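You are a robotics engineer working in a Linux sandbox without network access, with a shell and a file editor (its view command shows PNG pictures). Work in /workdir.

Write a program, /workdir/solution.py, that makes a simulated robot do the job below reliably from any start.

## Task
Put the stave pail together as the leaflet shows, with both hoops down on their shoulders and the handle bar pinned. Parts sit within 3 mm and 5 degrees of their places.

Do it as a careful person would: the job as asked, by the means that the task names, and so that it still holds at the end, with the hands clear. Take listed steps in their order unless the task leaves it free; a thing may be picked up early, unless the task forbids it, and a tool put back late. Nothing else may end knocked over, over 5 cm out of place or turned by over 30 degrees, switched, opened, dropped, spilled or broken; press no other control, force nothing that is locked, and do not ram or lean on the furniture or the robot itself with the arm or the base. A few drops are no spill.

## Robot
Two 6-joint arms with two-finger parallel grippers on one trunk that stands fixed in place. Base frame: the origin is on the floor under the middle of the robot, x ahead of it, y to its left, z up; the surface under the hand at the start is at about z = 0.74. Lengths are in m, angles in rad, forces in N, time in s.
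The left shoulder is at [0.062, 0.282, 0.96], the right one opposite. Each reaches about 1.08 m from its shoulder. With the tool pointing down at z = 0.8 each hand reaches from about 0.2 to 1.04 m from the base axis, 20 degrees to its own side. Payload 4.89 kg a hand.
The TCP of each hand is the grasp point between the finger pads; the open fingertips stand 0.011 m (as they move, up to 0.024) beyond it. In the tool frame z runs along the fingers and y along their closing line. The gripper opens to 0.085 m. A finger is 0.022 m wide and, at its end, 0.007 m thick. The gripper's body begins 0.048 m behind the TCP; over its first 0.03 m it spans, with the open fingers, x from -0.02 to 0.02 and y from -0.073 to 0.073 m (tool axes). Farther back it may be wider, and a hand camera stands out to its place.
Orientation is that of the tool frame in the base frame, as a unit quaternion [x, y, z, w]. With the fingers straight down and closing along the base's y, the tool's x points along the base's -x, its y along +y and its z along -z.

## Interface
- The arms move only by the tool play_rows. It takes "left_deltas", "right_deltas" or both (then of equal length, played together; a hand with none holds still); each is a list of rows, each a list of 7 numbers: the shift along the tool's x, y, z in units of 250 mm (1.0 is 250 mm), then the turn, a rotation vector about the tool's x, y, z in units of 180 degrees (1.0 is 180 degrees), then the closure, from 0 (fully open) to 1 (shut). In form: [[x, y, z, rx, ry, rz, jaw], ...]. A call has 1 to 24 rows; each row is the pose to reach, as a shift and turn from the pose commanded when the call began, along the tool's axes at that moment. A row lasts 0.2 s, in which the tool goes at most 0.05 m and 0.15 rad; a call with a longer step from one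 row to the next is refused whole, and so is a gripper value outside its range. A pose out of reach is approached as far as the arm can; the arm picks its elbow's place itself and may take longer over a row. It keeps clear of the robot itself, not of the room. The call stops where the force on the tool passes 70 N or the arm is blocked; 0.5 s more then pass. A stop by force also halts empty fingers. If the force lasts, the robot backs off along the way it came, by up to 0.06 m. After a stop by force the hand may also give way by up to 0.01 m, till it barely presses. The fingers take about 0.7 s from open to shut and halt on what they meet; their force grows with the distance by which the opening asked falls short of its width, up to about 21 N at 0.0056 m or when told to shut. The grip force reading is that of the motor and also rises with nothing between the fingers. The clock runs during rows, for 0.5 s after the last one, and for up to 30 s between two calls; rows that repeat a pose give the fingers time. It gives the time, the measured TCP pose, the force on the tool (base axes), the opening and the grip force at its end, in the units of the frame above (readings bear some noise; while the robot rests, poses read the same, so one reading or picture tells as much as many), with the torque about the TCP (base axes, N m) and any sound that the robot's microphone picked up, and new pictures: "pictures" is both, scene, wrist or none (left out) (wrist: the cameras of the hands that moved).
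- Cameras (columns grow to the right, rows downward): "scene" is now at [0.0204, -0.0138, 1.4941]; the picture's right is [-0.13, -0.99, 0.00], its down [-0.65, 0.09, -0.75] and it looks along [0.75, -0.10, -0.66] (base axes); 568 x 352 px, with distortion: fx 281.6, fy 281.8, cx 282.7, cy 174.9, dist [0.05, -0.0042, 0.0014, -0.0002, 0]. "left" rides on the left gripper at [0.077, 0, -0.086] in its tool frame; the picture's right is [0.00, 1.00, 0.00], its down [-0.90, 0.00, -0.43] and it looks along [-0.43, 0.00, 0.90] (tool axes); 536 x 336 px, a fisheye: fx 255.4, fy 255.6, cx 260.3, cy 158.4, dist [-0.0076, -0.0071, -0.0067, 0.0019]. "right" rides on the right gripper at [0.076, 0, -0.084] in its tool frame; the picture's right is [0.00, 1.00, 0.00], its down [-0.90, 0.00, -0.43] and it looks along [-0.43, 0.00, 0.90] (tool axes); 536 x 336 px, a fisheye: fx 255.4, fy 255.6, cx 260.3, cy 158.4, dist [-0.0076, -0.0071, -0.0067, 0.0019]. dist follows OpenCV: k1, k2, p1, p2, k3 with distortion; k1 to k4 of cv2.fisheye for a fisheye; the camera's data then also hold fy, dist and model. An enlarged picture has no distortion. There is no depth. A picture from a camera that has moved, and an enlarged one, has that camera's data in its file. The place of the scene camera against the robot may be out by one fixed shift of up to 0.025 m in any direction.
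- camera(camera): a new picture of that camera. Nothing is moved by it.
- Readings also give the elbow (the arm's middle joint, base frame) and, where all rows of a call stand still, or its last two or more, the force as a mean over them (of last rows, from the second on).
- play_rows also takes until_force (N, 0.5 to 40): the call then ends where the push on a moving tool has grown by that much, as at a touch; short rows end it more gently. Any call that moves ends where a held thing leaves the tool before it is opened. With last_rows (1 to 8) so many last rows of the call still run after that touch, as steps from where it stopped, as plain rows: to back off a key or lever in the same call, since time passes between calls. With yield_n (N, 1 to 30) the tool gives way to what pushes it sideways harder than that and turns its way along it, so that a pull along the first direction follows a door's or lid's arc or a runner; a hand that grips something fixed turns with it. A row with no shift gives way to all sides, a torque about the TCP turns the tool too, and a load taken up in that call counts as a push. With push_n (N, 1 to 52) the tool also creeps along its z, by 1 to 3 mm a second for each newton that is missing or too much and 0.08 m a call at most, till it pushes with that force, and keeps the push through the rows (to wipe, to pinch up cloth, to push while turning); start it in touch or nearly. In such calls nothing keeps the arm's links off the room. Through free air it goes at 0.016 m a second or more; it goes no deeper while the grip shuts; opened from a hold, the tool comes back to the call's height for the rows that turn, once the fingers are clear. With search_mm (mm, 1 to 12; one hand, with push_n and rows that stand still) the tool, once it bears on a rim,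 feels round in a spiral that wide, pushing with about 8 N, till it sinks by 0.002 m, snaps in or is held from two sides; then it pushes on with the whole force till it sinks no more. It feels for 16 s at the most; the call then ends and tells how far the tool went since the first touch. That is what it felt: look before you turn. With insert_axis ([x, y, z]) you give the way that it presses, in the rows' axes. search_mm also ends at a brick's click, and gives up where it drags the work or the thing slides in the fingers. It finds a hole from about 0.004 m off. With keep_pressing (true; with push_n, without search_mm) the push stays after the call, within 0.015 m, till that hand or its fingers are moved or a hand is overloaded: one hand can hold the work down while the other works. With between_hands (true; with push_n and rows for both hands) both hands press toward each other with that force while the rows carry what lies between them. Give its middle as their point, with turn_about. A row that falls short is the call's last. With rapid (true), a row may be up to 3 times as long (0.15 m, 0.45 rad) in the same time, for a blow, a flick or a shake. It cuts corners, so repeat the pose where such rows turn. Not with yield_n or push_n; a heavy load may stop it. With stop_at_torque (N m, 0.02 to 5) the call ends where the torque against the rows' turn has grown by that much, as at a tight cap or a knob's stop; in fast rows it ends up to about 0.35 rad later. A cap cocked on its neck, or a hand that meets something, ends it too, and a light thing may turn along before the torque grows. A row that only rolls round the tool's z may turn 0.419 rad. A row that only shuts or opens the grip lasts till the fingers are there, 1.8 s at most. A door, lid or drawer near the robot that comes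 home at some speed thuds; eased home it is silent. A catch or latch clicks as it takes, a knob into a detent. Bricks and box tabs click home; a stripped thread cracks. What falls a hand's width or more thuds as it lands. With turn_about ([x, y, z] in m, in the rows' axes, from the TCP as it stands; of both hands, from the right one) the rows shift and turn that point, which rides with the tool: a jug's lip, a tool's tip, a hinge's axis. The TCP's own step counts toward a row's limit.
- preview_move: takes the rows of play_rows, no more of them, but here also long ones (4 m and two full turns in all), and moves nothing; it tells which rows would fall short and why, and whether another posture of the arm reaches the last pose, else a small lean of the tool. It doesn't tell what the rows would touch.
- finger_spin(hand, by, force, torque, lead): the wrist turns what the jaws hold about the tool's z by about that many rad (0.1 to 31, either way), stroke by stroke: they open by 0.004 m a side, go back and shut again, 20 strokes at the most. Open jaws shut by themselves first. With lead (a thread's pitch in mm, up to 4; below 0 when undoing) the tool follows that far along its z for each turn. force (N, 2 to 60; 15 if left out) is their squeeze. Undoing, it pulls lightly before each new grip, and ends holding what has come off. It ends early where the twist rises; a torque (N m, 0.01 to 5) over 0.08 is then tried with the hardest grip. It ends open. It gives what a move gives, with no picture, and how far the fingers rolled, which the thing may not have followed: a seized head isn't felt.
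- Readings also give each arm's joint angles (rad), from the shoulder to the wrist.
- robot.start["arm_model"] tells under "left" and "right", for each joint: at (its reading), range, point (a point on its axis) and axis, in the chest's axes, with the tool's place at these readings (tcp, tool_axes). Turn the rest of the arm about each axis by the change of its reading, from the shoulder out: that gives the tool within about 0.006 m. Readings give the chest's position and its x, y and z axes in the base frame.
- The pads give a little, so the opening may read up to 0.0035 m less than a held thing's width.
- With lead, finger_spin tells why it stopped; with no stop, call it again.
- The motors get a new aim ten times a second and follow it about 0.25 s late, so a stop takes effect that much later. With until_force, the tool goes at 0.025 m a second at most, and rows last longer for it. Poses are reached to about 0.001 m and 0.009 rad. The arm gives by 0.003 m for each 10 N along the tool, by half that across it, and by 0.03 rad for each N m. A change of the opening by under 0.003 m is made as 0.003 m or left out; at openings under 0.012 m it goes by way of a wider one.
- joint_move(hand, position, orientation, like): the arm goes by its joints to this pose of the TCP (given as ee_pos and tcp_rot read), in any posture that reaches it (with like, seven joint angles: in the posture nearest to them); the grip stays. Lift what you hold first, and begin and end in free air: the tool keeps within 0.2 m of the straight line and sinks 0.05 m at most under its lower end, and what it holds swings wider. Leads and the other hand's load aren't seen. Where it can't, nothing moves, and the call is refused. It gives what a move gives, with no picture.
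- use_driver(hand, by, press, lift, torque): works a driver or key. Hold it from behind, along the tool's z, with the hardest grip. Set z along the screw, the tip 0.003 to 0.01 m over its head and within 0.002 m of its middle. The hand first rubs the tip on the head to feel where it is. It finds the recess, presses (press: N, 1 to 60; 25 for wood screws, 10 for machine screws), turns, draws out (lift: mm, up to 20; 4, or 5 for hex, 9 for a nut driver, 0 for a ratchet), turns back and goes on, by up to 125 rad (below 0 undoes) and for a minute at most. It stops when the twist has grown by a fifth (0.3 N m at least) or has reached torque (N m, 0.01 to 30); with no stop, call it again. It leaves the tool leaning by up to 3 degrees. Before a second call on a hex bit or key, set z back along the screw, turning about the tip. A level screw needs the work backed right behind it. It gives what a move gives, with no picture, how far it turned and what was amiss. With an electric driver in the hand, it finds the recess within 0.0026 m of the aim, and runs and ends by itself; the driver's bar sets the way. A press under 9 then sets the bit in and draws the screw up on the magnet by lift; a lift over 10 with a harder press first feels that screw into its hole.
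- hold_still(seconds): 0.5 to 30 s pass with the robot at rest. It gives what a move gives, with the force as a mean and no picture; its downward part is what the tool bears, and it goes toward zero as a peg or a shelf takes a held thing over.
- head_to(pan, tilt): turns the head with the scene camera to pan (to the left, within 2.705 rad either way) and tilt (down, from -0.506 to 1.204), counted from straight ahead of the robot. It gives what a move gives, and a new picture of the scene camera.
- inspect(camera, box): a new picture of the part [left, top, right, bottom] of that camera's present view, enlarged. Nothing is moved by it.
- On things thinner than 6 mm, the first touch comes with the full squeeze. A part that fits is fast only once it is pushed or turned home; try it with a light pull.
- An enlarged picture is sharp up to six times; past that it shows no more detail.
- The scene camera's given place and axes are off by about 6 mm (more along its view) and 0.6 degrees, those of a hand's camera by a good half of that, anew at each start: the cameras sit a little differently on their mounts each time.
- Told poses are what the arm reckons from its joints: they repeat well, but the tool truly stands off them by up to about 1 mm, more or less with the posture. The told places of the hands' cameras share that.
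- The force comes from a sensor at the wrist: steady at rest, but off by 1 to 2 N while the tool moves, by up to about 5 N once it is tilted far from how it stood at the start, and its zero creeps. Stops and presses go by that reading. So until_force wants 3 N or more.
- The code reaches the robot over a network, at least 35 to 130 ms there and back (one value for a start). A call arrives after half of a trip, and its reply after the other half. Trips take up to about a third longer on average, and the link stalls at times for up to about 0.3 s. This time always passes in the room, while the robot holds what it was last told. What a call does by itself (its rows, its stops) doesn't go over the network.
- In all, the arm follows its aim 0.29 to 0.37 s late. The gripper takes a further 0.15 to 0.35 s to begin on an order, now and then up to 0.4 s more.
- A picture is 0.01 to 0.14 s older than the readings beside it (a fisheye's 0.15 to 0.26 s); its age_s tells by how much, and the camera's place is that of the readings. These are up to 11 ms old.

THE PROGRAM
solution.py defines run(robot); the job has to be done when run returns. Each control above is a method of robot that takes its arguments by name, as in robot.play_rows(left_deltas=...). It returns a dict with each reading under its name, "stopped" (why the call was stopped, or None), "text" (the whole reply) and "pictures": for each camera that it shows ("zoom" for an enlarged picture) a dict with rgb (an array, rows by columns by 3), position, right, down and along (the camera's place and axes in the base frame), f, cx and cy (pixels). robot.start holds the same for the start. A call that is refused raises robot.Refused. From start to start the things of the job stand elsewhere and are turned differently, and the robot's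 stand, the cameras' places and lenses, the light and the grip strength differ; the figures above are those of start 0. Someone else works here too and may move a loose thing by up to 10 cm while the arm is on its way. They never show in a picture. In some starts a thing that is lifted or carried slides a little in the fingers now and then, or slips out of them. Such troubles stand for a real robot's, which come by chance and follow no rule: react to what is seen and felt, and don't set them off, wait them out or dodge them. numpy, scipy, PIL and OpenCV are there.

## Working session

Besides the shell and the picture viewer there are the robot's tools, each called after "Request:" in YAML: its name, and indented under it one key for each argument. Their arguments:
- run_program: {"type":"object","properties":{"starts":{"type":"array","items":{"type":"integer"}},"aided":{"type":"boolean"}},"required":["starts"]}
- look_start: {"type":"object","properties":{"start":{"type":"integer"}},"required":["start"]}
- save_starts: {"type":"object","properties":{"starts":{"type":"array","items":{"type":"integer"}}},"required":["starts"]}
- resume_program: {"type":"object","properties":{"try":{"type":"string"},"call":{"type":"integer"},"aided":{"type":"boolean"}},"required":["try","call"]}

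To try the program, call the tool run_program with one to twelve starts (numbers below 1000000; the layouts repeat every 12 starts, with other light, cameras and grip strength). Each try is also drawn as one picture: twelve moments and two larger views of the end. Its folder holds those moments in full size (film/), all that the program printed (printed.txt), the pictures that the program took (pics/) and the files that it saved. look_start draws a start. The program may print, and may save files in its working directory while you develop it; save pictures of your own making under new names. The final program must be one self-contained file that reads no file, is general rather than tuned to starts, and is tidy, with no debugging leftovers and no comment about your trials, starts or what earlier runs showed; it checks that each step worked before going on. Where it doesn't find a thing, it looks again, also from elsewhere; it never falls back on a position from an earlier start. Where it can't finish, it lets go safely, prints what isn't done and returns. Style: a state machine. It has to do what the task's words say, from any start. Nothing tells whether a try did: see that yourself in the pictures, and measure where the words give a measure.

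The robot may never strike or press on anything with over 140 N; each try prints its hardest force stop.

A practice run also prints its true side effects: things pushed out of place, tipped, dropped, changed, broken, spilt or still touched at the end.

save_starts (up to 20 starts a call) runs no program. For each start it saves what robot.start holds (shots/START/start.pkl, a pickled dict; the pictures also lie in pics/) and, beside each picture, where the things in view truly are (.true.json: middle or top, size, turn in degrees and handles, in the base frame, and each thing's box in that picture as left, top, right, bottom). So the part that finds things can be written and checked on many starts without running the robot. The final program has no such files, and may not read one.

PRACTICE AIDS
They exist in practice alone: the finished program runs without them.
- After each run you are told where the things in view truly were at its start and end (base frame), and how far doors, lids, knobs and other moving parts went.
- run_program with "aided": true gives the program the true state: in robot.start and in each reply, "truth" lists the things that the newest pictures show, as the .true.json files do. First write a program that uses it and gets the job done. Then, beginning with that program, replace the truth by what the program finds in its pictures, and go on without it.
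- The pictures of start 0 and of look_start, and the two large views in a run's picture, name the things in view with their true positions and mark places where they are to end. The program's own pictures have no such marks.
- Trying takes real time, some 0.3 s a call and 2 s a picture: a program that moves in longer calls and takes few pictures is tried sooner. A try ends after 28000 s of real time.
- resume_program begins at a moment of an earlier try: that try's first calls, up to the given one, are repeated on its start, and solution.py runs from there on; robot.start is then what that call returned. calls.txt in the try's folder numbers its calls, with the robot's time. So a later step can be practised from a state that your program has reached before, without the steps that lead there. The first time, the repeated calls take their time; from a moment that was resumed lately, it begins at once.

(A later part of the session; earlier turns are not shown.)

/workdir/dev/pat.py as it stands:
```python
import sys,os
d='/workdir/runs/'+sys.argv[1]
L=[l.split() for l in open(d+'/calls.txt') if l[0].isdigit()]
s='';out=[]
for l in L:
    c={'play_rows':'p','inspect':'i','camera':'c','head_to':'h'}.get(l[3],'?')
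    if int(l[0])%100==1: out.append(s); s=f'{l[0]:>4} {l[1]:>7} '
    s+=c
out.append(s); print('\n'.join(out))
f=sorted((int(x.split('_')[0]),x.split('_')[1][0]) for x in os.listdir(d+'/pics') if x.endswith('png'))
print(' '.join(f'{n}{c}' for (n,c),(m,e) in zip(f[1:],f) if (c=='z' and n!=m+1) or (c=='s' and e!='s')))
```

Request:
run_program:
  starts: [88,89,90,91,92,93]

```text
start 88: the program ran to its end; ended at 3094 s after 1682 calls; force stops 0; side effects: pail stave on the floor; picture: runs/053_start88/film.png
truly, at the start (base frame, m): pail bottom middle [0.752, -0.015, 0.754], turned -99.0 degrees; short stave middle [0.886, 0.071, 0.8], turned 12.0 degrees; short stave middle [0.898, -0.009, 0.8], turned -165.0 degrees; short stave middle [0.923, -0.306, 0.8], turned -24.0 degrees; long stave middle [0.738, -0.265, 0.755], turned 177.0 degrees; short stave middle [0.901, -0.156, 0.8], turned 131.0 degrees; short stave middle [0.795, -0.42, 0.8], turned -52.0 degrees; short stave middle [0.66, 0.108, 0.8], turned 4.0 degrees; short stave middle [0.918, -0.105, 0.8], turned 1.0 degrees; short stave middle [0.752, 0.321, 0.8], turned -87.0 degrees; long stave middle [0.804, 0.348, 0.75], turned 15.0 degrees; short stave middle [0.82, 0.175, 0.809], turned 173.0 degrees; short stave middle [0.979, 0.252, 0.8], turned -46.0 degrees; wide hoop middle [0.613, 0.263, 0.752], turned -49.0 degrees; narrow hoop middle [0.641, -0.29, 0.747], turned -90.0 degrees; handle bar middle [0.573, -0.003, 0.747], turned -73.0 degrees
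truly, at the end (base frame, m): pail bottom middle [0.752, -0.015, 0.754], turned -99.0 degrees; short stave middle [0.686, -0.042, 0.814], turned -68.0 degrees; short stave middle [0.726, 0.052, 0.814], turned -158.0 degrees; short stave middle [0.779, -0.082, 0.814], turned 21.0 degrees; long stave middle [0.742, -0.087, 0.843], turned -9.0 degrees; short stave middle [0.82, 0.012, 0.814], turned 112.0 degrees; short stave middle [0.809, -0.059, 0.814], turned 52.0 degrees; short stave middle [0.447, 0.085, 0.007], turned -67.0 degrees; short stave middle [0.824, -0.025, 0.814], turned 81.0 degrees; short stave middle [0.694, 0.399, 0.747], turned -146.0 degrees; long stave middle [0.763, 0.055, 0.843], turned 172.0 degrees; short stave middle [0.797, 0.041, 0.814], turned 142.0 degrees; short stave middle [0.709, -0.072, 0.814], turned -38.0 degrees; wide hoop middle [0.613, 0.263, 0.752], turned -49.0 degrees; narrow hoop middle [0.577, -0.31, 0.747], turned -92.0 degrees; handle bar middle [0.573, -0.003, 0.747], turned -73.0 degrees
pick: stopped in row 3 (right hand): the held thing left the tool; the commanded pose is now the measured one
Once more: the long stave has shifted in the hand
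Once more: the short stave has shifted in the hand
carry: stopped in row 5 (right hand): the held thing left the tool; the commanded pose is now the measured one
carry: stopped in row 10 (left hand): the held thing left the tool; the commanded pose is now the measured one
choose: no short stave is found
choose: no short stave is found
choose: no short stave is found
choose: no short stave is found
choose: no short stave is found
choose: no short stave is found
choose: no short stave is found
choose: no short stave is found
choose: no short stave is found
Not done. Not fitted: short stave, short stave, wide hoop, narrow hoop, handle bar, pin. Askew: none.

start 89: the program ran to its end; ended at 711 s after 520 calls; force stops 0; side effects: none; picture: runs/053_start89/film.png
truly, at the start (base frame, m): pail bottom middle [0.707, 0.025, 0.754], turned -5.0 degrees; short stave middle [0.741, -0.097, 0.8], turned 3.0 degrees; short stave middle [0.602, -0.382, 0.8], turned 178.0 degrees; short stave middle [0.837, -0.163, 0.8], turned -108.0 degrees; long stave middle [0.58, -0.095, 0.747], turned 55.0 degrees; short stave middle [0.722, -0.154, 0.809], turned 115.0 degrees; short stave middle [0.848, -0.256, 0.8], turned -167.0 degrees; short stave middle [0.563, -0.017, 0.8], turned -124.0 degrees; short stave middle [0.803, 0.201, 0.8], turned -26.0 degrees; short stave middle [0.917, 0.31, 0.8], turned -141.0 degrees; long stave middle [0.582, 0.274, 0.748], turned 153.0 degrees; short stave middle [0.805, 0.28, 0.8], turned 162.0 degrees; short stave middle [0.623, 0.444, 0.8], turned 77.0 degrees; wide hoop middle [0.477, 0.329, 0.752], turned -81.0 degrees; narrow hoop middle [0.512, -0.233, 0.747], turned -86.0 degrees; handle bar middle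 [0.485, 0.06, 0.747], turned -90.0 degrees
truly, at the end (base frame, m): pail bottom middle [0.707, 0.025, 0.754], turned -5.0 degrees; short stave middle [0.738, -0.04, 0.814], turned 26.0 degrees; short stave middle [0.676, 0.089, 0.814], turned -155.0 degrees; short stave middle [0.642, -0.005, 0.814], turned -65.0 degrees; long stave middle [0.702, -0.048, 0.843], turned -4.0 degrees; short stave middle [0.772, 0.055, 0.814], turned 116.0 degrees; short stave middle [0.648, 0.065, 0.814], turned -125.0 degrees; short stave middle [0.635, 0.031, 0.814], turned -95.0 degrees; short stave middle [0.766, -0.016, 0.814], turned 55.0 degrees; short stave middle [0.779, 0.019, 0.814], turned 86.0 degrees; long stave middle [0.712, 0.097, 0.843], turned 175.0 degrees; short stave middle [0.748, 0.084, 0.814], turned 145.0 degrees; short stave middle [0.665, -0.034, 0.814], turned -35.0 degrees; wide hoop middle [0.706, 0.025, 0.808], turned -150.0 degrees; narrow hoop middle [0.706, 0.024, 0.85], turned -105.0 degrees; handle bar middle [0.706, 0.019, 0.909], turned -94.0 degrees
Once more: the wide hoop has shifted in the hand
Not done. Not fitted: none. Askew: handle bar.

start 90: the program ran to its end; ended at 2520 s after 1503 calls; force stops 0; side effects: none; picture: runs/053_start90/film.png
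truly, at the start (base frame, m): pail bottom middle [0.661, 0.043, 0.754], turned 12.0 degrees; short stave middle [0.708, -0.373, 0.8], turned -156.0 degrees; short stave middle [0.885, -0.063, 0.8], turned -127.0 degrees; short stave middle [0.824, -0.367, 0.8], turned 101.0 degrees; long stave middle [0.616, -0.343, 0.753], turned 175.0 degrees; short stave middle [0.761, -0.049, 0.759], turned 11.0 degrees; short stave middle [0.701, -0.091, 0.8], turned 5.0 degrees; short stave middle [0.857, 0.052, 0.8], turned -157.0 degrees; short stave middle [0.783, 0.056, 0.756], turned 174.0 degrees; short stave middle [0.877, 0.294, 0.8], turned 86.0 degrees; long stave middle [0.797, 0.141, 0.757], turned 105.0 degrees; short stave middle [0.819, 0.441, 0.8], turned 80.0 degrees; short stave middle [0.812, 0.032, 0.747], turned -11.0 degrees; wide hoop middle [0.586, 0.341, 0.752], turned 30.0 degrees; narrow hoop middle [0.571, -0.214, 0.747], turned -176.0 degrees; handle bar middle [0.51, 0.078, 0.747], turned 100.0 degrees
truly, at the end (base frame, m): pail bottom middle [0.661, 0.043, 0.754], turned 12.0 degrees; short stave middle [0.715, 0.091, 0.814], turned 133.0 degrees; short stave middle [0.612, 0.096, 0.814], turned -138.0 degrees; short stave middle [0.732, 0.058, 0.814], turned 102.0 degrees; long stave middle [0.645, 0.113, 0.843], turned -168.0 degrees; short stave middle [0.709, -0.01, 0.814], turned 42.0 degrees; short stave middle [0.593, 0.065, 0.814], turned -108.0 degrees; short stave middle [0.684, 0.111, 0.814], turned 162.0 degrees; short stave middle [0.59, 0.028, 0.814], turned -78.0 degrees; short stave middle [0.638, -0.025, 0.814], turned -18.0 degrees; long stave middle [0.675, -0.028, 0.843], turned 11.0 degrees; short stave middle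 [0.729, 0.021, 0.814], turned 72.0 degrees; short stave middle [0.607, -0.004, 0.814], turned -48.0 degrees; wide hoop middle [0.661, 0.042, 0.808], turned -18.0 degrees; narrow hoop middle [0.661, 0.042, 0.85], turned -177.0 degrees; handle bar middle [0.661, 0.037, 0.909], turned -78.0 degrees
pick: the fingers did not close on the long stave
pick: the fingers did not close on the long stave
Once more: the long stave has shifted in the hand
The pail is together.

start 91: the program ran to its end; ended at 1336 s after 854 calls; force stops 0; side effects: none; picture: runs/053_start91/film.png
truly, at the start (base frame, m): pail bottom middle [0.813, 0.014, 0.754], turned -41.0 degrees; short stave middle [0.812, -0.254, 0.809], turned 94.0 degrees; short stave middle [0.978, -0.249, 0.8], turned 76.0 degrees; short stave middle [1.045, -0.251, 0.8], turned -103.0 degrees; long stave middle [0.873, -0.411, 0.746], turned 113.0 degrees; short stave middle [0.649, -0.113, 0.8], turned 58.0 degrees; short stave middle [0.822, -0.371, 0.8], turned 43.0 degrees; short stave middle [0.99, 0.3, 0.8], turned 10.0 degrees; short stave middle [0.91, 0.195, 0.8], turned 50.0 degrees; short stave middle [0.794, 0.19, 0.809], turned -32.0 degrees; long stave middle [0.872, 0.268, 0.756], turned 178.0 degrees; short stave middle [0.803, 0.304, 0.809], turned 154.0 degrees; short stave middle [0.764, 0.44, 0.8], turned 2.0 degrees; wide hoop middle [0.599, 0.307, 0.752], turned 138.0 degrees; narrow hoop middle [0.65, -0.307, 0.747], turned 96.0 degrees; handle bar middle [0.569, 0.04, 0.747], turned 75.0 degrees
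truly, at the end (base frame, m): pail bottom middle [0.765, 0.059, 0.754], turned -42.0 degrees; short stave middle [0.836, 0.043, 0.814], turned 79.0 degrees; short stave middle [0.695, 0.074, 0.814], turned -102.0 degrees; short stave middle [0.712, 0.107, 0.814], turned -132.0 degrees; long stave middle [0.781, 0.129, 0.843], turned 168.0 degrees; short stave middle [0.787, -0.01, 0.814], turned 17.0 degrees; short stave middle [0.818, 0.01, 0.814], turned 48.0 degrees; short stave middle [0.717, 0.006, 0.814], turned -42.0 degrees; short stave middle [0.834, 0.08, 0.814], turned 108.0 degrees; short stave middle [0.697, 0.037, 0.814], turned -72.0 degrees; long stave middle [0.75, -0.012, 0.843], turned -13.0 degrees; short stave middle [0.743, 0.127, 0.814], turned -161.0 degrees; short stave middle [0.813, 0.112, 0.814], turned 138.0 degrees; wide hoop middle [0.766, 0.059, 0.808], turned 66.0 degrees; narrow hoop middle [0.766, 0.059, 0.85], turned 143.0 degrees; handle bar middle [0.765, 0.054, 0.909], turned -102.0 degrees
pick: the fingers met something on the way to the pin
carry: the handle bar can't be fitted as it is held
The pail is together.

start 92: the program ran to its end; ended at 851 s after 594 calls; force stops 0; side effects: none; picture: runs/053_start92/film.png
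truly, at the start (base frame, m): pail bottom middle [0.674, 0.075, 0.754], turned -87.0 degrees; short stave middle [0.78, -0.002, 0.748], turned 5.0 degrees; short stave middle [0.85, 0.005, 0.8], turned -142.0 degrees; short stave middle [0.768, -0.117, 0.809], turned 27.0 degrees; long stave middle [0.89, -0.144, 0.829], turned 15.0 degrees; short stave middle [0.927, -0.23, 0.8], turned -105.0 degrees; short stave middle [0.652, -0.084, 0.8], turned -107.0 degrees; short stave middle [0.87, 0.18, 0.8], turned -74.0 degrees; short stave middle [0.814, 0.092, 0.8], turned -11.0 degrees; short stave middle [0.887, 0.309, 0.8], turned -83.0 degrees; long stave middle [0.775, 0.509, 0.746], turned 114.0 degrees; short stave middle [0.844, 0.462, 0.8], turned 49.0 degrees; short stave middle [0.636, 0.23, 0.8], turned 150.0 degrees; wide hoop middle [0.59, 0.41, 0.752], turned -145.0 degrees; narrow hoop middle [0.586, -0.306, 0.747], turned -30.0 degrees; handle bar middle [0.538, 0.171, 0.747], turned 84.0 degrees
truly, at the end (base frame, m): pail bottom middle [0.674, 0.075, 0.754], turned -87.0 degrees; short stave middle [0.608, 0.106, 0.814], turned -115.0 degrees; short stave middle [0.633, 0.134, 0.814], turned -146.0 degrees; short stave middle [0.714, 0.015, 0.814], turned 34.0 degrees; long stave middle [0.679, 0.003, 0.843], turned 4.0 degrees; short stave middle [0.602, 0.069, 0.814], turned -85.0 degrees; short stave middle [0.614, 0.034, 0.814], turned -56.0 degrees; short stave middle [0.642, 0.01, 0.814], turned -26.0 degrees; short stave middle [0.734, 0.115, 0.814], turned 124.0 degrees; short stave middle [0.745, 0.079, 0.814], turned 93.0 degrees; long stave middle [0.669, 0.147, 0.843], turned -176.0 degrees; short stave middle [0.738, 0.043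, 0.814], turned 64.0 degrees; short stave middle [0.705, 0.14, 0.814], turned 154.0 degrees; wide hoop middle [0.674, 0.075, 0.808], turned 158.0 degrees; narrow hoop middle [0.674, 0.075, 0.85], turned 34.0 degrees; handle bar middle [0.674, 0.07, 0.909], turned -86.0 degrees
pick: the wide hoop is not where it should be
The pail is together.

start 93: the program ran to its end; ended at 872 s after 600 calls; force stops 0; side effects: none; picture: runs/053_start93/film.png
truly, at the start (base frame, m): pail bottom middle [0.76, 0.07, 0.754], turned -90.0 degrees; short stave middle [0.923, -0.296, 0.8], turned 152.0 degrees; short stave middle [0.889, -0.352, 0.8], turned -81.0 degrees; short stave middle [0.663, -0.088, 0.8], turned 12.0 degrees; long stave middle [0.913, -0.172, 0.757], turned -102.0 degrees; short stave middle [0.679, -0.153, 0.8], turned 136.0 degrees; short stave middle [0.921, 0.007, 0.8], turned 5.0 degrees; short stave middle [0.87, 0.374, 0.809], turned 60.0 degrees; short stave middle [0.972, 0.453, 0.8], turned 48.0 degrees; short stave middle [0.863, 0.191, 0.8], turned 34.0 degrees; long stave middle [0.97, 0.383, 0.754], turned -35.0 degrees; short stave middle [0.936, 0.081, 0.8], turned -94.0 degrees; short stave middle [0.911, 0.135, 0.8], turned 23.0 degrees; wide hoop middle [0.658, 0.413, 0.752], turned -160.0 degrees; narrow hoop middle [0.647, -0.294, 0.747], turned -84.0 degrees; handle bar middle [0.598, 0.12, 0.747], turned 88.0 degrees
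truly, at the end (base frame, m): pail bottom middle [0.76, 0.07, 0.754], turned -90.0 degrees; short stave middle [0.723, 0.132, 0.814], turned -150.0 degrees; short stave middle [0.697, 0.105, 0.814], turned -119.0 degrees; short stave middle [0.797, 0.008, 0.814], turned 31.0 degrees; long stave middle [0.759, 0.142, 0.843], turned -179.0 degrees; short stave middle [0.823, 0.034, 0.814], turned 61.0 degrees; short stave middle [0.699, 0.033, 0.814], turned -60.0 degrees; short stave middle [0.796, 0.132, 0.814], turned 150.0 degrees; short stave middle [0.725, 0.007, 0.814], turned -29.0 degrees; short stave middle [0.822, 0.106, 0.814], turned 120.0 degrees; long stave middle [0.761, -0.002, 0.843], turned 2.0 degrees; short stave middle [0.688, 0.068, 0.814], turned -90.0 degrees; short stave middle [0.832, 0.071, 0.814], turned 91.0 degrees; wide hoop middle [0.76, 0.07, 0.808], turned 113.0 degrees; narrow hoop middle [0.759, 0.07, 0.849], turned -38.0 degrees; handle bar middle [0.76, 0.065, 0.909], turned -89.0 degrees
Once more: the short stave has shifted in the hand
Once more: the narrow hoop has shifted in the hand
Once more: the handle bar has shifted in the hand
carry: the handle bar can't be fitted as it is held
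park: stopped in row 8 (left hand): the held thing left the tool; the commanded pose is now the measured one
Once more: the pin has shifted in the hand
The pail is together.
```

```bash
cd /workdir && ls runs/053_start88 | head; ls runs/053_start88/pics | wc -l; cat runs/053_start88/printed.txt | head -40; python dev/pat.py 053_start88 2>&1 | head -80
```

```text
calls.txt
film
film.png
pics
printed.txt
solution.py
1578
pick: stopped in row 3 (right hand): the held thing left the tool; the commanded pose is now the measured one
Once more: the long stave has shifted in the hand
Once more: the short stave has shifted in the hand
carry: stopped in row 5 (right hand): the held thing left the tool; the commanded pose is now the measured one
carry: stopped in row 10 (left hand): the held thing left the tool; the commanded pose is now the measured one
choose: no short stave is found
choose: no short stave is found
choose: no short stave is found
choose: no short stave is found
choose: no short stave is found
choose: no short stave is found
choose: no short stave is found
choose: no short stave is found
choose: no short stave is found
Not done. Not fitted: short stave, short stave, wide hoop, narrow hoop, handle bar, pin. Askew: none.

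   1     1.1 hcppcpcpcpcpcpcpcppcppcpcpcpcpcpcpcppcpphciiippiiippppppppppcpcpcpcpcpcpcpcppcppcpcpcpcpcpcpcpcpcpcp
 101   183.7 pcpcpphciiipppiiippppppppcpcpcpcpcpcpcpcppcppcpcpcpcpcpcpcpcpcpcppcpcpphciiippiiippppiiippppppppppcp
 201   388.1 cpcpcpcpcpcpcppcppcpcpcpcpcpcpcpcpcpcppcpcpphciiippiiippppiiippiiippppppiiipiiippppiiippiiippppiiipp
 301   557.0 iiippppppiippiiipiiippppiiippiiippppiiipiiippppiiippiiippppiiipiiipiiippppiiippiiippppiiippiiippppcp
 401   682.1 cpcpcpcpcpcpcppcppcpcpcpcpcpcpcpcpcpcppcpcppppcpcpcpcpcpcpcpcpcpcppcpcpcppcpcpcpcpcpcpcpcpcpcppcpcpc
 501   858.4 pphciiippiippppiippiiippppiiippiiippppiiipppiiippppcpcpcpcpcpcpcpcppcppcpcpcpcpcpcpcpcpcpcppcpcppppc
 601  1060.6 pcpcpcpcpcpcpcpcpcppcpcpcppcpcpcpcpcpcpcpcpcpcppcpcpcpphciiippiiippppiiipiiippppiiippiiippppiiipiiip
 701  1220.8 pppiiippiiippppiiipiiippppiiippiiippppiiipiiippppiiipppiiippppiiippiiippppiiippppcpcpcpcpcpcpcpcppcp
 801  1356.2 pcpcpcpcpcpcpcpcpcpcppcpcppppcpcpcpcpcpcpcpcpcpcppcpcpcppcpcpcpcpcpcpcpcpcpcppcpcpcpphciiippppcpcpcp
 901  1552.8 cpcpcpcpcppcppcpcpcpcpcpcpcpcpcpcppcpcppppcpcpcpcpcpcpcpcpcpcppcpcpcppcpcpcpcpcpcpcpcpcpcppcpcpcpphc
1001  1760.7 iiippppcpcpcpcpcpcpcpcppcppcpcpcpcpcpcpcpcpcpcppcpcppppcpcpcpcpcpcpcpcpcpcppcpcpcppcpcpcpcpcpcpcpcpc
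1101  1930.8 pcppcpcpcpphciiippppcpcpcpcpcpcpcpcppcppcpcpcpcpcpcpcpcpcpcppcpcppppcpcpcpcpcpcpcpcpcpcppcpcpcppcpcp
1201  2136.7 cpcpcpcpcpcpcpcppcpcpcpphciiippppcpcpcpcpcpcpcpcppcppcpcpcpcpcpcpcpcpcpcppcpcppppcpcpcpcpcpcpcpcpcpc
1301  2340.1 ppcpcpcppcpcpcpcpcpcpcpcpcpcppcpcpcpphciiippppcpcpcpcpcpcpcpcppcppcpcpcpcpcpcpcpcpcpcppcpcppppcpcpcp
1401  2543.8 cpcpcpcpcpcpcppcpcpcppcpcpcpcpcpcpcpcpcpcppcpcpcpphciiippppcpcpcpcpcpcpcpcppcppcpcpcpcpcpcpcpcpcpcpp
1501  2721.5 cpcpppcpcpcpcpcpcpcpcpcpcppcpcpcppcpcpcpcpcpcpcpcpcpcppcpcpcpphciiippppcpcpcpcpcpcpcpcppcppcpcpcpcpc
1601  2920.3 pcpcpcpcpcppcpcppppcpcpcpcpcpcpcpcpcpcppcpcpcppcpcpcpcpcpcpcpcpcpcppcpcpcpphciiipp
0s 50s 58z 127s 136z 198s 205z 212z 275s 282z 289z 294z 304z 308z 315z 321z 328z 333z 343z 347z 351z 358z 363z 371z 375z 382z 387z 395z 399z 403z 410z 415z 422z 428z 543s 550z 556z 560z 567z 572z 579z 586z 700s 707z 714z 718z 725z 730z 737z 741z 748z 753z 761z 765z 772z 777z 784z 788z 795z 801z 808z 814z 821z 934s 1048s 1162s 1276s 1390s 1504s 1617s 1731s
```

View /workdir/runs/053_start88/film.png

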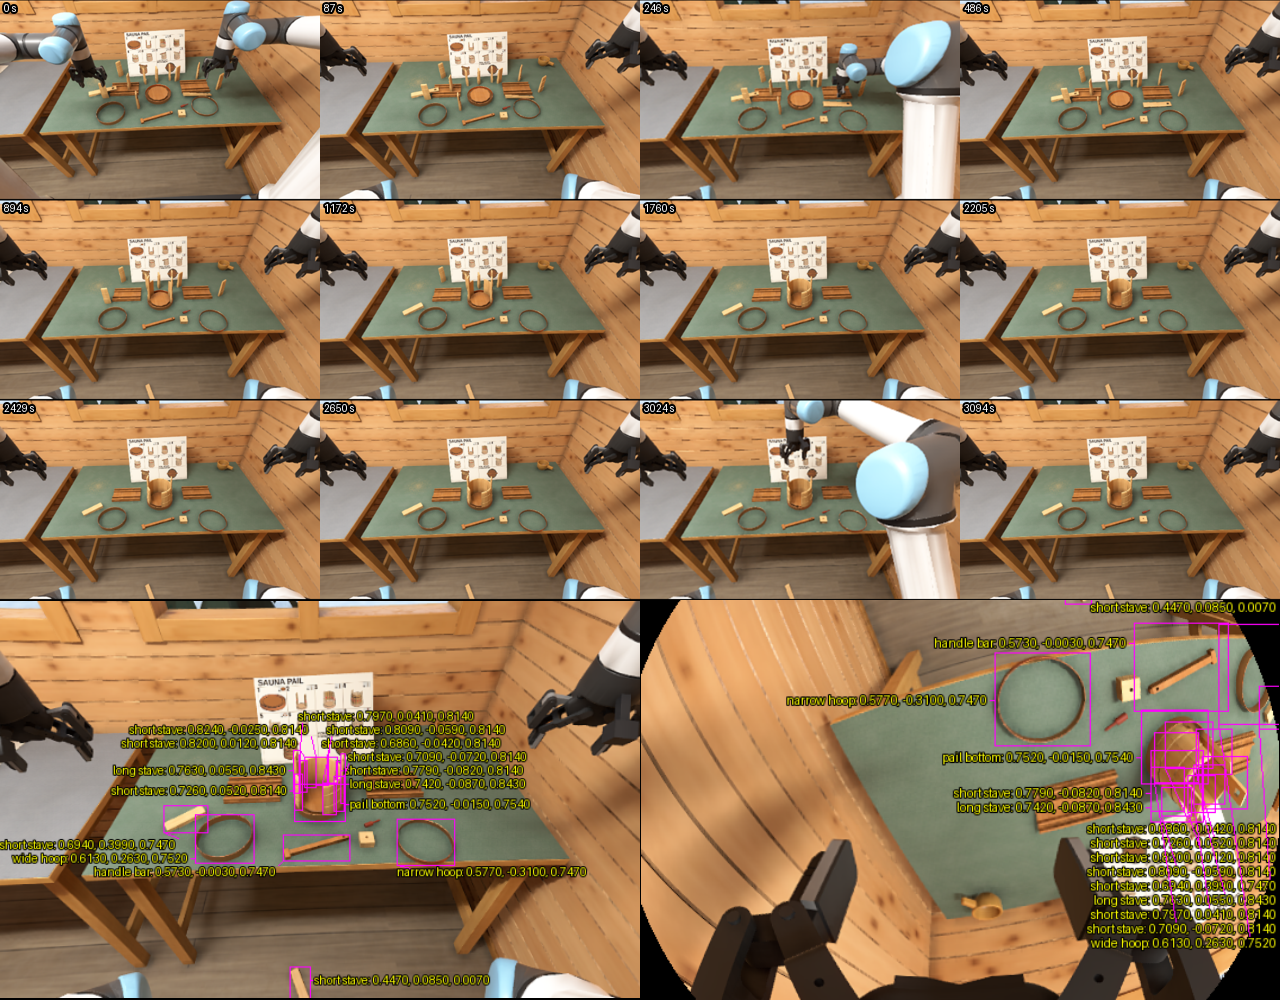

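```bash
cd /workdir && cat src/h_job.py
```

```text
from g_find import *  # dev

# --------------------------------------------------------------------- pail

LONG_SLOTS, FAR_SLOTS, NEAR_SLOTS = (0, 6), (7, 8, 9, 10, 11), (1, 2, 3, 4, 5)
STEPS = [("long", LONG_SLOTS), ("short", FAR_SLOTS), ("short", NEAR_SLOTS),
         ("wide", ("wide",)), ("narrow", ("narrow",)), ("bar", ("bar",)), ("pin", ("pin",))]
NAMES = {"bottom": "bottom", "short": "short stave", "long": "long stave", "wide": "wide hoop", "narrow": "narrow hoop",
         "bar": "handle bar", "pin": "pin"}
BAR_Y, BAR_PLAY = -5.3 * MM, 1.6 * MM                # the bar's place, and from there on till its head bears


class Pail:
    """The bottom and the parts put on it so far. The bottom's y points to the left long stave."""

    def __init__(self, bottom):
        bottom.T = pose(bottom.T[:3, 3], rot(wrap(yaw_of(bottom.T), FACET) * EZ))
        self.bottom = bottom
        self.parts = {}

    def take_stock(self, world):
        """Count as fitted just those things that are at a place in the pail."""
        self.parts = {}
        for kind, slots in STEPS[:-1]:
            for slot, thing in itertools.product(slots, world.of_kind(kind)):
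                off = thing.middle - apply(self.place(slot), thing.shape.middle)
                near = np.linalg.norm(off * [1, 1, 0.1 if kind in HOOPS else 1]) < 8 * MM
                if near and (kind not in STAVE_LENGTH or gap(thing.T, self.place(slot))[1] < 0.2):
                    self.parts[slot] = thing
        for pin in world.of_kind("pin") if "bar" in self.parts else []:
            if gap(pin.T, self.place("pin"))[0] < 5 * MM:
                self.parts["pin"] = pin

    def imagined(self, world, shift, last):
        """The world without its loose parts, and with the pail moved by the shift and built up to the last kind."""
        steps = STEPS[:1 + max(k for k, (kind, _) in enumerate(STEPS) if kind == last)]
        built = [Thing(kind, shifted(self.place(slot), shift))
                 for kind, slots in steps for slot in slots if slot != "pin"]
        return world.changed(world.of_kind(*NAMES), built + [self.bottom.at(shifted(self.bottom.T, shift))])

    @property
    def between_steps(self):
        return len(self.parts) in itertools.accumulate(len(slots) for _, slots in STEPS)

    @property
    def members(self):
        return [self.bottom, *self.parts.values()]

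    @property
    def points(self):
        return np.vstack([t.skin[::60] for t in self.members])

    def landmarks(self, kind):
        """What a hand's camera should take in to line up a part of this kind."""
        if kind in STAVE_LENGTH:
            return self.bottom.skin[::200]
        if kind == "pin":
            return apply(self.parts["bar"].T, cuboid((0.03, BAR_END), (-0.02, 0.02), (0,)))
        tops = layers((polygon(STAVE_RADII[2], FACETS), STAVE_TOP), (polygon(STAVE_RADII[2], 2, math.pi / 2), 0.19))
        return apply(self.bottom.T, tops)

    def next_step(self):
        for kind, slots in STEPS:
            free = [slot for slot in slots if slot not in self.parts]
            if free:
                return kind, free
        return None, []

    def place(self, slot):
        """Where the part for a slot is to end."""
        T = self.bottom.T
        if slot in HOOPS:
            return T @ pose(HOOP_Z[slot] * EZ)
        if slot == "bar":
            return T @ pose([0, BAR_Y, FLOOR + EYE_Z], rot(-math.pi / 2 * EZ))
        if slot == "pin":
            return pose(apply(self.parts["bar"].T, BAR_HOLE * EX) + (BAR_SIDE / 2 - PIN_SHAFT) * EZ, T[:3, :3])
        return T @ turned(slot * FACET * EZ) @ pose([0, APOTHEM + 0.4 * MM, FLOOR])

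    @property
    def staves(self):
        return {slot: part for slot, part in self.parts.items() if part.kind in STAVE_LENGTH}

    @property
    def hoops(self):
        return {slot: part for slot, part in self.parts.items() if part.kind in HOOPS}

    def stray(self, slot):
        """How far a part is from its place: at its middle, or about half of that at a stave's top or a hoop's rim."""
        part, place = self.parts[slot], self.place(slot)
        middle = part.middle - apply(place, part.shape.middle)
        if part.kind in HOOPS:
            tilt = abs(wrap(tilt_of(part.T), math.pi))
            return max(abs(middle[2]), 0.55 * (abs(middle[2]) + HOOPS[slot][0] * tilt))
        top = middle + (part.T - place)[:3, 2] * part.shape.middle[2]
        return max(np.linalg.norm(middle), 0.55 * np.linalg.norm(top))

    @property
    def unknowns(self):
        """The pail may have been nudged as a whole, and the bar may have slid in it."""
        bar = [part for part in self.members if part.kind == "bar"]
        return [Unknown(group, NUDGED) for group in ([part for part in self.members if part not in bar], bar) if group]

    def shortfall(self, bar):
        """How far the bar has yet to go lengthwise to be at its place."""
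        return -(inv(self.place("bar")) @ bar.T)[0, 3]

    def bar_pose(self):
        """The bar's place, in line with the holes as they now stand."""
        T = self.place("bar")
        left, right = (apply(self.parts[slot].T, np.array([0, 5 * MM, EYE_Z])) for slot in LONG_SLOTS)
        along = unit(right - left)
        return pose(left + along * (along @ (T[:3, 3] - left)), frame(along, T[:3, 2])[:, [2, 1, 0]] * [1, -1, 1])

    def stave_seats(self, slot, free):
        T = self.place(slot)
        hover = T @ pose(19 * MM * EZ)
        beside = [self.parts.get((slot + side) % FACETS) for side in (1, -1)]
        cost = 3.0 * (all(beside) and len(free) > 1) + 1.0 * (not any(p and p.kind == "long" for p in beside))
        cost += 0.7 * (not any(beside))
        starts = [(hover @ pose([0, 0.025, 0.006]), 0.4), (hover @ pose(0.115 * EZ), 0.8)]
        if not any(beside):
            starts.append((hover @ pose(0.012 * EZ), 0.0))
        for side, part in zip((1, -1), beside):
            if any(beside) and not part:
                starts.append((self.place(slot + 0.5 * side) @ pose(0.027 * EZ), 0.0))
        return [Seat(slot, [start, hover, T], cost + extra) for start, extra in starts]

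    def seats(self, kind, free):
        if kind in STAVE_LENGTH:
            return [seat for slot in free for seat in self.stave_seats(slot, free)]
        T = self.place(kind)
        if kind == "bar":
            travel = BAR_END - BAR_Y + BAR_PLAY + STAVE_RADII[2]
            ends = [T @ pose(BAR_PLAY * EX, rot(roll * EX)) for roll in (0, math.pi)]
            return [Seat(kind, [end @ pose(-(travel + back) * EX) for back in (0.015, 0.004)] + [end]) for end in ends]
        ends = [T @ turned(k * math.pi / 12 * EZ) for k in range(24)]
        if kind == "pin":
            return [Seat(kind, [shifted(end, (PIN_SHAFT + up) * EZ) for up in (0.02, 0.004)] + [end]) for end in ends]
        height = HOOPS[kind][1]
        heights = [FLOOR + STAVE_LENGTH["long"] + 0.012, STAVE_TOP + 0.004, STAVE_TOP + 0.0035 + PINCH[kind] - height]
        ends += [end @ pose(height * EZ, rot(math.pi * EX)) for end in ends]
        return [Seat(kind, [shifted(end, (z - HOOP_Z[kind]) * EZ) for z in heights]) for end in ends]


# ------------------------------------------------------------- state machine

IN_HAND = (0.004, 0.0005, 0.004, 0.02, 0.08, 0.02)
LYING = (0.004, 0.004, 0.001, 0.01, 0.01, 0.08)
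NUDGED = (0.004, 0.004, 1e-6, 1e-6, 1e-6, 0.03)
LEANING = (0.001, 0.0005, 0.0003, 0.04, 0.012, 0.02)
RESTING = (0.001, 0.001, 0.001, 0.004, 0.004, 0.001)
ASTRAY, SLID, ASKEW = 2.0 * MM, 2.5 * MM, 3.0 * MM
RETRIES, SETBACKS, MENDINGS, CLEARINGS, MOST_STATES = 5, 8, 8, 20, 700
PROBES = np.array([0, 0, -1.3, 1.3, -2.6, 2.6]) * MM

# From where a hand's camera surveys the table: ahead of its middle, to the hand's side of it, yaw and tilt.
LOOKOUTS = [(-0.30, 0.40, 0, 0), (-0.30, 0.10, 0, 0), (-0.12, 0.02, 0, 0), (-0.08, 0.24, 0, 0.1),
            (-0.08, 0.45, 0, 0.1), (0.06, 0.38, 0, 0.1), (0.04, 0.16, 0, 0.15), (-0.02, 0.10, 1.3, 0),
            (-0.22, 0.10, 1.3, 0), (0.0, 0.30, 2.6, 0), (-0.20, 0.42, -1.5, 0), (0.04, 0.42, -1.5, 0),
            (0.0, 0.18, -1.5, 0)]
TALLEST = 0.26


class Job:
    """Each state is a method that does one step and gives the next state."""

    def __init__(self, robot):
        self.rig, self.world, self.pail = Rig(robot), World(), None
        self.arm = self.rig.arms[0]
        self.plan = self.slot = self.way = self.helper = self.after_parking = None
        self.retries = self.catches = self.setbacks = self.mendings = self.clearings = self.progress = 0

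    def run(self):
        state = self.survey
        for _ in range(MOST_STATES):
            try:
                state = state()
            except (Trouble, ValueError, cv2.error, self.rig.robot.Refused) as trouble:
                state = self.setback(state, trouble)
            if not state:
                return
        self.abandon()

    def setback(self, state, trouble):
        print(f"{state.__name__}: {trouble}")
        self.setbacks += 1
        return self.recover if self.setbacks < SETBACKS + 4 else self.abandon

    def retry(self, reason):
        """Back the load out the way it came, to line it up anew."""
        self.retries += 1
        if self.retries > RETRIES:
            raise Trouble(reason)
        print(f"Once more: {reason}")
        arm, other = self.arm, self.rig.other(self.arm)
        if arm.trail:
            self.rig.withdraw(arm, *arm.trail[::-1])
        if other.load:
            self.release(other)
            self.make_room(arm)
        return self.carry

    # ---- moving

    def space(self, arm):
        return Space(self.world, [arm.load], self.rig.other(arm))

    def travel(self, arm, goal):
        if max(gap(arm.T, goal)) > 0.002:
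            arm.trail = []
            self.rig.run(arm, Route(self.space(arm), arm, goal).rows())
        arm.trail = []

    def make_room(self, arm):
        other = self.rig.other(arm)
        self.travel(other, home_pose(other))

    def go_home(self):
        for arm in sorted(self.rig.arms, key=lambda arm: -arm.T[2, 3]):
            self.travel(arm, home_pose(arm))

    def stand_off(self, arm, T, direction, distances):
        """The first pose along a direction that is well clear of the things, else the farthest that can be had."""
        space, best = self.space(arm), shifted(T, distances[0] * direction)
        carried = apply(arm.grip, arm.load.shape.sparse) if arm.load else None
        width = arm.width if arm.load else arm.opening
        before = -math.inf
        for distance in distances:
            goal = shifted(T, distance * direction)
            clearance = space.gaps(arm.kin, arm.joints(goal), width, carried)[0][0]
            if not arm.reaches(goal) or clearance < min(before - MM, 5 * MM):
                break
            best, before = goal, clearance
            if clearance > 0.016:
                break
        return best

    def grasp(self, arm, thing, grasp):
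        T, opening = thing.T @ grasp.T, arm.opening
        self.rig.slide(arm, backed(T, gap(arm.T, T)[0]), backed(T, 0.022))
        if self.rig.feel(arm, T, force=6):
            raise Trouble(f"the fingers met something on the way to the {NAMES[thing.kind]}")
        self.rig.set_jaws(arm, grasp.width - 8 * MM if grasp.width > 0.025 else 0.0)
        if abs(arm.width - grasp.width) > 3 * MM:
            self.rig.set_jaws(arm, opening)
            raise Trouble(f"the fingers did not close on the {NAMES[thing.kind]}")
        arm.load, arm.grip, arm.opening = thing, inv(grasp.T), 0.0

    def release(self, arm, play=RELEASE):
        arm.load = None
        self.rig.set_jaws(arm, arm.width + play)
        self.rig.withdraw(arm, self.stand_off(arm, arm.T, -arm.T[:3, 2], (0.04, 0.06, 0.09, 0.12)))

    def take_hold(self, hold):
        """Grip a part where it stands."""
        arm, part = hold.arm, hold.thing
        arm.opening = hold.opening
        T = part.T @ hold.grasp.T
        self.travel(arm, self.stand_off(arm, T, -T[:3, 2], (0.04, 0.08, 0.12)))
        if part in self.pail.members:
            self.measure_pail(self.look(arm, part.skin[::20], self.pail.points))
        else:
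            self.measure_loose(arm, part)
        self.grasp(arm, part, hold.grasp)

    def take_both(self, *wanted):
        """Grip two parts, each given with its grasps. Gives the hands in that order, or none if there is no way."""
        holds = [plan_holds(self.world, self.rig.arms, part, grasps) for part, grasps in wanted]
        pairs = sorted(itertools.product(*holds), key=lambda pair: pair[0].cost + pair[1].cost)
        for first, second in pairs:
            if first.stance.leaves_room(second.arm, second.stance.T, OPEN, 0.012):
                self.make_room(first.arm)
                self.take_hold(first)
                self.take_hold(second)
                return [first.arm, second.arm]
        return []

    def set_upright(self, arm):
        slot = next(slot for slot, part in self.pail.parts.items() if part is arm.load)
        self.rig.feel(arm, arm.holding(self.pail.place(slot)), force=12)

    # ---- looking

    def tour(self, aside):
        """Pictures from above, by each hand in turn. Until they are read, all the room below counts as filled."""
        world, views = self.world, []
        lid = min(world.table_z + TALLEST, min(arm.T[2, 3] for arm in self.rig.arms) - 0.04)
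        world.clutter = layers((lattice(world.table, 0.012), lid))
        for arm in self.rig.arms:
            self.make_room(arm)
            arm.opening = OPEN
            for ahead, out, yaw, tilt in LOOKOUTS:
                x, y = world.table.mean(0) + [ahead + aside, (out + aside) * arm.kin.sign]
                R = rot((yaw + 10 * aside) * arm.kin.sign * EZ) @ rot(-tilt * EY) @ DOWN
                T = pose([x, y, world.table_z + TALLEST + 0.08], R)
                if arm.reaches(T) and self.space(arm).gaps(arm.kin, arm.joints(T), OPEN)[0][0] > 0.015:
                    self.travel(arm, T)
                    views.append(self.rig.picture(arm.side))
        self.go_home()
        return views

    def look(self, arm, points, context=np.zeros((0, 3))):
        """Enlarged views of the points from all cameras; the far ones take in the context too."""
        rig, wide = self.rig, np.vstack([points, context])
        return rig.zoom(arm.side, points) + rig.zoom("scene", wide) + rig.zoom(rig.other(arm).side, wide)

    def measure_loose(self, arm, thing):
        world = self.world
        views, others = self.look(arm, thing.skin[::20]), [t for t in world.things if t is not thing]
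        spread = np.minimum(LYING, freedom(world, thing))
        adjust([Unknown([thing], spread)], views, others, camera="jitter")
        other_way = right_way_round(world, thing, views, others)
        if gap(other_way.T, thing.T)[1] > 1 or freedom(world, other_way) == FLAT != freedom(world, thing):
            thing.T, thing.score = other_way.T, other_way.score
        if thing.score < SEEN:
            raise Trouble(f"the {NAMES[thing.kind]} is not where it should be")
< truncated lines 318-483 >
...parts else plan_site(world, arms, pail.bottom)
        parts = self.loose(*GRASPS)
        for part in parts:
            skin = part.skin - pail.bottom.T[:3, 3]
            distance = np.min([np.linalg.norm((skin - t * shift)[:, :2], axis=1) for t in np.linspace(0, 1, 5)], 0)
            in_the_way = (distance < RIM + 0.008).any() if shift.any() else (distance[skin[:, 2] > RIM_TOP] < RIM).any()
            if not in_the_way and distance.min() < RIM + 0.08:
                now = plan_lift(world.changed(parts), arms, [part])
                later = plan_lift(pail.imagined(world, shift, part.kind), arms, [part])
                in_the_way = not later or (now and later.cost > now.cost + 3)
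            state = in_the_way and self.set_aside([part])
            if state:
                return state
        state = shift.any() and self.clearing(plan_draw, pail.bottom, shift)
        return state or (self.inspect if pail.between_steps else self.choose)

    def draw(self):
        arm = self.plan.arm
        self.make_room(arm)
        self.take_hold(self.plan)
        self.rig.feel(arm, shifted(arm.T, self.plan.shift), force=12)
        self.release(arm)
        return self.survey

    def choose(self):
        kind, _ = self.pail.next_step()
        if not kind:
            return self.finish
        if not self.loose(kind):
            raise Trouble(f"no {NAMES[kind]} is found")
        seats = self.seats()
        if not seats:
            raise Trouble(f"there is no way to fit the {NAMES[kind]}")
        self.plan, self.after_parking = plan_fetch(self.world, self.rig.arms, self.loose(kind), seats), None
        if self.plan:
            return self.pick
        state = self.set_aside(self.loose(kind))
        if not state:
            raise Trouble(f"no {NAMES[kind]} can be reached")
        return state

    def pick(self):
        arm, thing, grasp = self.plan.arm, self.plan.thing, self.plan.grasp
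        state = thing.misses and thing.kind in STAVE_LENGTH and self.clearing(plan_drag, thing)
        if state:
            return state
        self.arm, self.retries, self.catches = arm, 0, 0
        self.make_room(arm)
        arm.opening = self.plan.opening
        T = thing.T @ grasp.T
        self.travel(arm, self.stand_off(arm, T, -T[:3, 2], (0.05, 0.08, 0.11, 0.14)))
        self.measure_loose(arm, thing)
        if np.dot(gap(thing.T @ grasp.T, T), (1, 0.02)) > 6 * MM:
            return self.clear_site
        thing.misses.append(thing.T @ grasp.T)
        self.grasp(arm, thing, grasp)
        self.rig.withdraw(arm, self.stand_off(arm, arm.T, EZ, (0.03, 0.06, 0.1, 0.14)))
        self.measure_load(arm)
        thing.misses.clear()
        return self.park if self.after_parking else self.carry if grasp.final else self.hand_over

    def park(self):
        arm, thing = self.arm, self.arm.load
        self.make_room(arm)
        parking = plan_parking(self.world, arm, self.pail.bottom.middle)
        if not parking:
            raise Trouble(f"there is no room to set the {NAMES[thing.kind]} down")
        self.travel(arm, shifted(parking.T, 0.05 * EZ))
        self.rig.slide(arm, shifted(parking.T, 0.025 * EZ))
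        self.rig.feel(arm, shifted(parking.T, -2 * MM * EZ))
        self.release(arm, 0.02)
        thing.T = shifted(thing.T, (self.world.table_z - thing.skin[:, 2].min()) * EZ)
        if self.after_parking != self.survey:
            self.measure_loose(arm, thing)
        return self.after_parking

    def drag(self):
        arm, thing = self.plan.arm, self.plan.thing
        self.make_room(arm)
        self.rig.set_jaws(arm, 0.0)
        self.travel(arm, self.stand_off(arm, self.plan.T, EZ, (0.06, 0.1, 0.14)))
        planned = thing.middle
        self.measure_loose(arm, thing)
        T = shifted(self.plan.T, thing.middle - planned)
        self.rig.slide(arm, shifted(T, 0.03 * EZ), shifted(T, 0.015 * EZ))
        if not self.rig.feel(arm, shifted(T, (self.plan.lowest - T[2, 3]) * EZ), force=3, step=0.002):
            raise Trouble(f"the fingers do not come down on the {NAMES[thing.kind]}")
        self.rig.run(arm, straight([arm.T, shifted(arm.T, self.plan.shift)], 0.004), push_n=4)
        self.world.things.remove(thing)
        self.world.drags.append((thing.middle, self.plan.shift))
        self.rig.withdraw(arm, self.stand_off(arm, arm.T, EZ, (0.06, 0.1, 0.14)))
        return self.survey

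    def hand_over(self):
        giver, taker, thing = self.arm, self.rig.other(self.arm), self.arm.load
        x = self.world.table[0, 0] + 0.15
        places = [np.array([x, self.pail.bottom.T[1, 3] + y, self.world.table_z + 0.28]) for y in (-0.17, 0.17)]
        relay = plan_relay(self.world, giver, taker, self.seats(), places)
        if not relay:
            raise Trouble(f"there is no way to hand the {NAMES[thing.kind]} over")
        self.travel(giver, giver.holding(relay.held))
        taker.opening = relay.grasp.width + 20 * MM
        self.travel(taker, backed(thing.T @ relay.grasp.T, 0.06))
        self.measure_load(giver)
        self.grasp(taker, thing, relay.grasp)
        taker.trail, giver.load, self.arm = [], None, taker
        self.rig.set_jaws(giver, giver.width + 12 * MM)
        self.rig.withdraw(giver, backed(giver.T, 0.06))
        self.make_room(taker)
        self.measure_load(taker)
        return self.carry

    def carry(self):
        arm = self.arm
        space = Space(self.world, [arm.load])
        plan = functools.partial(plan_seat, space, arm, arm.load.shape, inv(arm.grip), arm.width, self.seats())
        seating = plan() or plan(slack=2 * MM)
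        if not seating:
            raise Trouble(f"the {NAMES[arm.load.kind]} can't be fitted as it is held")
        self.slot, self.helper = seating.seat.name, seating.seat.helper
        self.way = inv(self.pail.place(self.slot)) @ seating.seat.way
        self.travel(arm, self.goal(0))
        self.measure_load(arm, with_pail=True)
        if np.dot(gap(arm.T, self.goal(0)), (1, 0.15)) > 8 * MM:
            return self.retry(f"the {NAMES[arm.load.kind]} has shifted in the hand")
        self.rig.slide(arm, self.goal(0), step=0.01)
        fittings = {"wide": self.lay_hoop, "narrow": self.lay_hoop, "bar": self.thread_bar, "pin": self.set_pin}
        return fittings.get(self.slot, self.set_stave)

    def goal(self, k):
        return self.arm.holding(self.pail.place(self.slot) @ self.way[k])

    def set_stave(self):
        """If the stave's foot catches, the next tries feel for the groove a little farther in and out."""
        aside = PROBES[self.catches] * self.pail.place(self.slot)[:3, 1]
        self.rig.feel(self.arm, shifted(self.goal(1), aside), shifted(self.goal(2), aside - 2 * MM * EZ), force=6)
        if self.is_down():
            return self.let_go()
        self.catches += 1
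        return self.retry("the stave is not down in the groove")

    def let_go(self, play=RELEASE):
        part = self.arm.load
        self.pail.parts[self.slot] = part
        self.release(self.arm, play)
        part.T = self.pail.place(self.slot) if self.slot not in ("bar", "pin") else part.T
        return self.inspect

    def inspect(self):
        """Check all that is fitted so far; the finished pail also with the arms out of the way."""
        pail = self.pail
        close = pail.points[::4] if "wide" in pail.parts else pail.landmarks("short")
        views = self.look(self.arm, close, pail.points)
        if "pin" in pail.parts:
            self.go_home()
            views += self.rig.zoom("scene", pail.points) + self.rig.zoom("scene", pail.parts["pin"].skin[::20])
        self.measure_pail(views)
        if len(pail.parts) > self.progress:
            self.progress, self.setbacks = len(pail.parts), 0
        for part in pail.parts.values():
            if part.score < FAINT and part.visible > 90:
                raise Trouble(f"a {NAMES[part.kind]} is not in its place")
        state = self.mendings < MENDINGS and self.mending()
        self.mendings += bool(state)
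        return state or self.choose

    def straighten(self):
        stave = self.pail.parts[self.slot]
        holds = plan_holds(self.world, self.rig.arms, stave, crown_grasps(stave.kind))
        if not holds:
            return self.choose
        self.arm = holds[0].arm
        self.make_room(self.arm)
        self.take_hold(holds[0])
        self.set_upright(self.arm)
        return self.let_go()

    def spread(self):
        """Under the hoops one long stave follows the other, so both are set upright together."""
        if not self.take_both(*[(self.pail.parts[slot], brace_grasps()) for slot in LONG_SLOTS]):
            return self.straighten
        for arm in self.rig.arms:
            self.set_upright(arm)
        for arm in self.rig.arms:
            self.release(arm)
        return self.inspect

    def lay_hoop(self):
        arm = self.arm
        if self.rig.feel(arm, self.goal(1), force=5):
            return self.retry("the hoop meets the long staves")
        self.measure_load(arm, with_pail=True)
        if self.rig.feel(arm, self.goal(1), self.goal(2), force=5) and arm.T[2, 3] > self.goal(2)[2, 3] + 2 * MM:
            return self.retry("the hoop meets the short staves")
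        return self.let_go(37 * MM)

    def press_hoop(self):
        """Press the high side of a hoop down with one fingertip; the other finger passes inside the pail."""
        pail, width = self.pail, 44 * MM
        radius, height = HOOPS[self.slot]
        normal = pail.parts[self.slot].T[:3, 2] * np.sign(pail.parts[self.slot].T[2, 2])
        tip = [0, radius - HOOP_WALL - APOTHEM - 0.8 * MM - width / 2, HOOP_Z[self.slot] + height - FLOOR]
        above = (STAVE_LENGTH["short"] + 0.03 - tip[2]) * EZ
        space = Space(self.world, [t for t in pail.members if t.kind != "long"])
        options, presses = [], both_ways(tip, -EZ, EY, width, 0)
        for arm, slot, press in itertools.product(self.rig.arms, FAR_SLOTS + NEAR_SLOTS, presses):
            T = pail.place(slot) @ press.T
            if arm.reaches([T, shifted(T, above)]) and space.hand_gap(T, width) > 5 * MM:
                options.append((strain(arm.joints(T)) + 100 * pail.place(slot)[:3, 1] @ normal, arm, slot, press))
        if not options:
            return self.choose
        _, arm, slot, press = min(options, key=lambda option: option[0])
        self.arm, arm.opening = arm, width
        self.make_room(arm)
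        self.travel(arm, shifted(pail.place(slot) @ press.T, above))
        self.measure_pail(self.look(arm, pail.points[::4], pail.points))
        T = pail.place(slot) @ press.T
        self.rig.feel(arm, shifted(T, above), T, force=8)
        self.rig.withdraw(arm, self.stand_off(arm, shifted(T, above), EZ, (0, 0.04, 0.08)))
        return self.inspect

    def thread_bar(self):
        arm = self.arm
        self.take_hold(self.helper)
        self.set_upright(self.helper.arm)
        self.rig.slide(arm, self.goal(1), step=0.01)
        self.measure_bar()
        start, end = (self.pail.bar_pose() @ self.way[k] for k in (1, 2))
        self.rig.slide(arm, arm.holding(start), step=0.005)
        if self.rig.feel(arm, arm.holding(end @ pose(-7 * MM * EX)), force=9 + 2 * self.retries):
            return self.retry("the handle bar sticks")
        return self.seat_bar

    def seat_bar(self):
        """Push the bar on till its head bears on the braced stave."""
        arm, helper, bar = self.arm, self.rig.other(self.arm), self.arm.load
        for force in (6, 12):
            self.rig.feel(arm, shifted(arm.T, 0.013 * bar.T[:3, 0]), force=force, step=1.2 * MM)
            self.measure_bar()
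            if self.pail.shortfall(bar) < 0.5 * MM:
                self.let_go()
                self.set_upright(helper)
                self.release(helper)
                return self.inspect
        return self.retry("the handle bar stops short")

    def slide_bar(self):
        """Push a bar home that has slid back. The staves would lean along with it, so the left one is braced."""
        bar, midway = self.pail.parts["bar"], [grasp for grasp in GRASPS["bar"] if not grasp.final]
        hands = self.take_both((self.pail.parts[0], brace_grasps()), (bar, midway))
        if not hands:
            return self.choose
        helper, arm = hands
        self.set_upright(helper)
        shift = (self.pail.shortfall(bar) + BAR_PLAY) * bar.T[:3, 0]
        self.rig.feel(arm, shifted(arm.T, shift), force=6, step=1.2 * MM)
        self.release(arm)
        self.release(helper)
        return self.inspect

    def set_pin(self):
        arm = self.arm
        self.rig.slide(arm, self.goal(1), step=0.01)
        self.measure_load(arm, with_pail=True)
        self.rig.slide(arm, self.goal(1), step=0.005)
        self.rig.feel(arm, shifted(self.goal(2), -1 * MM * EZ), force=5 + self.retries, step=0.003)
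        self.measure_load(arm, with_pail=True)
        return self.let_go() if self.is_down() else self.retry("the pin is not down in its hole")

    def recover(self):
        """Back out the way the hands came, let go of the pail, and put down what is still held."""
        members = self.pail.members if self.pail else []
        for arm in sorted(self.rig.arms, key=lambda arm: (arm.load is not None) + (arm.load in members)):
            if arm.load in members:
                self.release(arm)
            elif arm.trail:
                self.rig.withdraw(arm, *arm.trail[::-1])
        for arm in self.rig.arms:
            if arm.load and (self.find_load(arm, self.look(arm, arm.load.skin[::20])) or arm.width > 4 * MM):
                self.arm, self.after_parking = arm, self.survey
                return self.park
            if arm.load:
                self.world.things.remove(arm.load)
                arm.load = None
        return self.survey

    def finish(self):
        self.go_home()
        return self.report()

    def abandon(self):
        """Lower what is held till it rests, let go and rise."""
        for arm in self.rig.arms:
            with contextlib.suppress(Trouble):
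                if arm.load:
                    self.rig.feel(arm, shifted(arm.T, (self.world.table_z - arm.load.skin[:, 2].min()) * EZ))
                    self.rig.set_jaws(arm, arm.width + RELEASE)
                self.rig.feel(arm, shifted(arm.T, max(0.0, self.world.table_z + TALLEST - arm.T[2, 3]) * EZ), force=10)
        return self.report()

    def report(self):
        parts = self.pail.parts if self.pail else {}
        missing = [NAMES[kind] for kind, slots in STEPS for slot in slots if slot not in parts]
        askew = [NAMES[part.kind] for slot, part in parts.items() if self.pail.stray(slot) > ASKEW]
        if missing or askew:
            print(f"Not done. Not fitted: {', '.join(missing) or 'none'}. Askew: {', '.join(askew) or 'none'}.")
        else:
            print("The pail is together.")


def run(robot):
    Job(robot).run()
```

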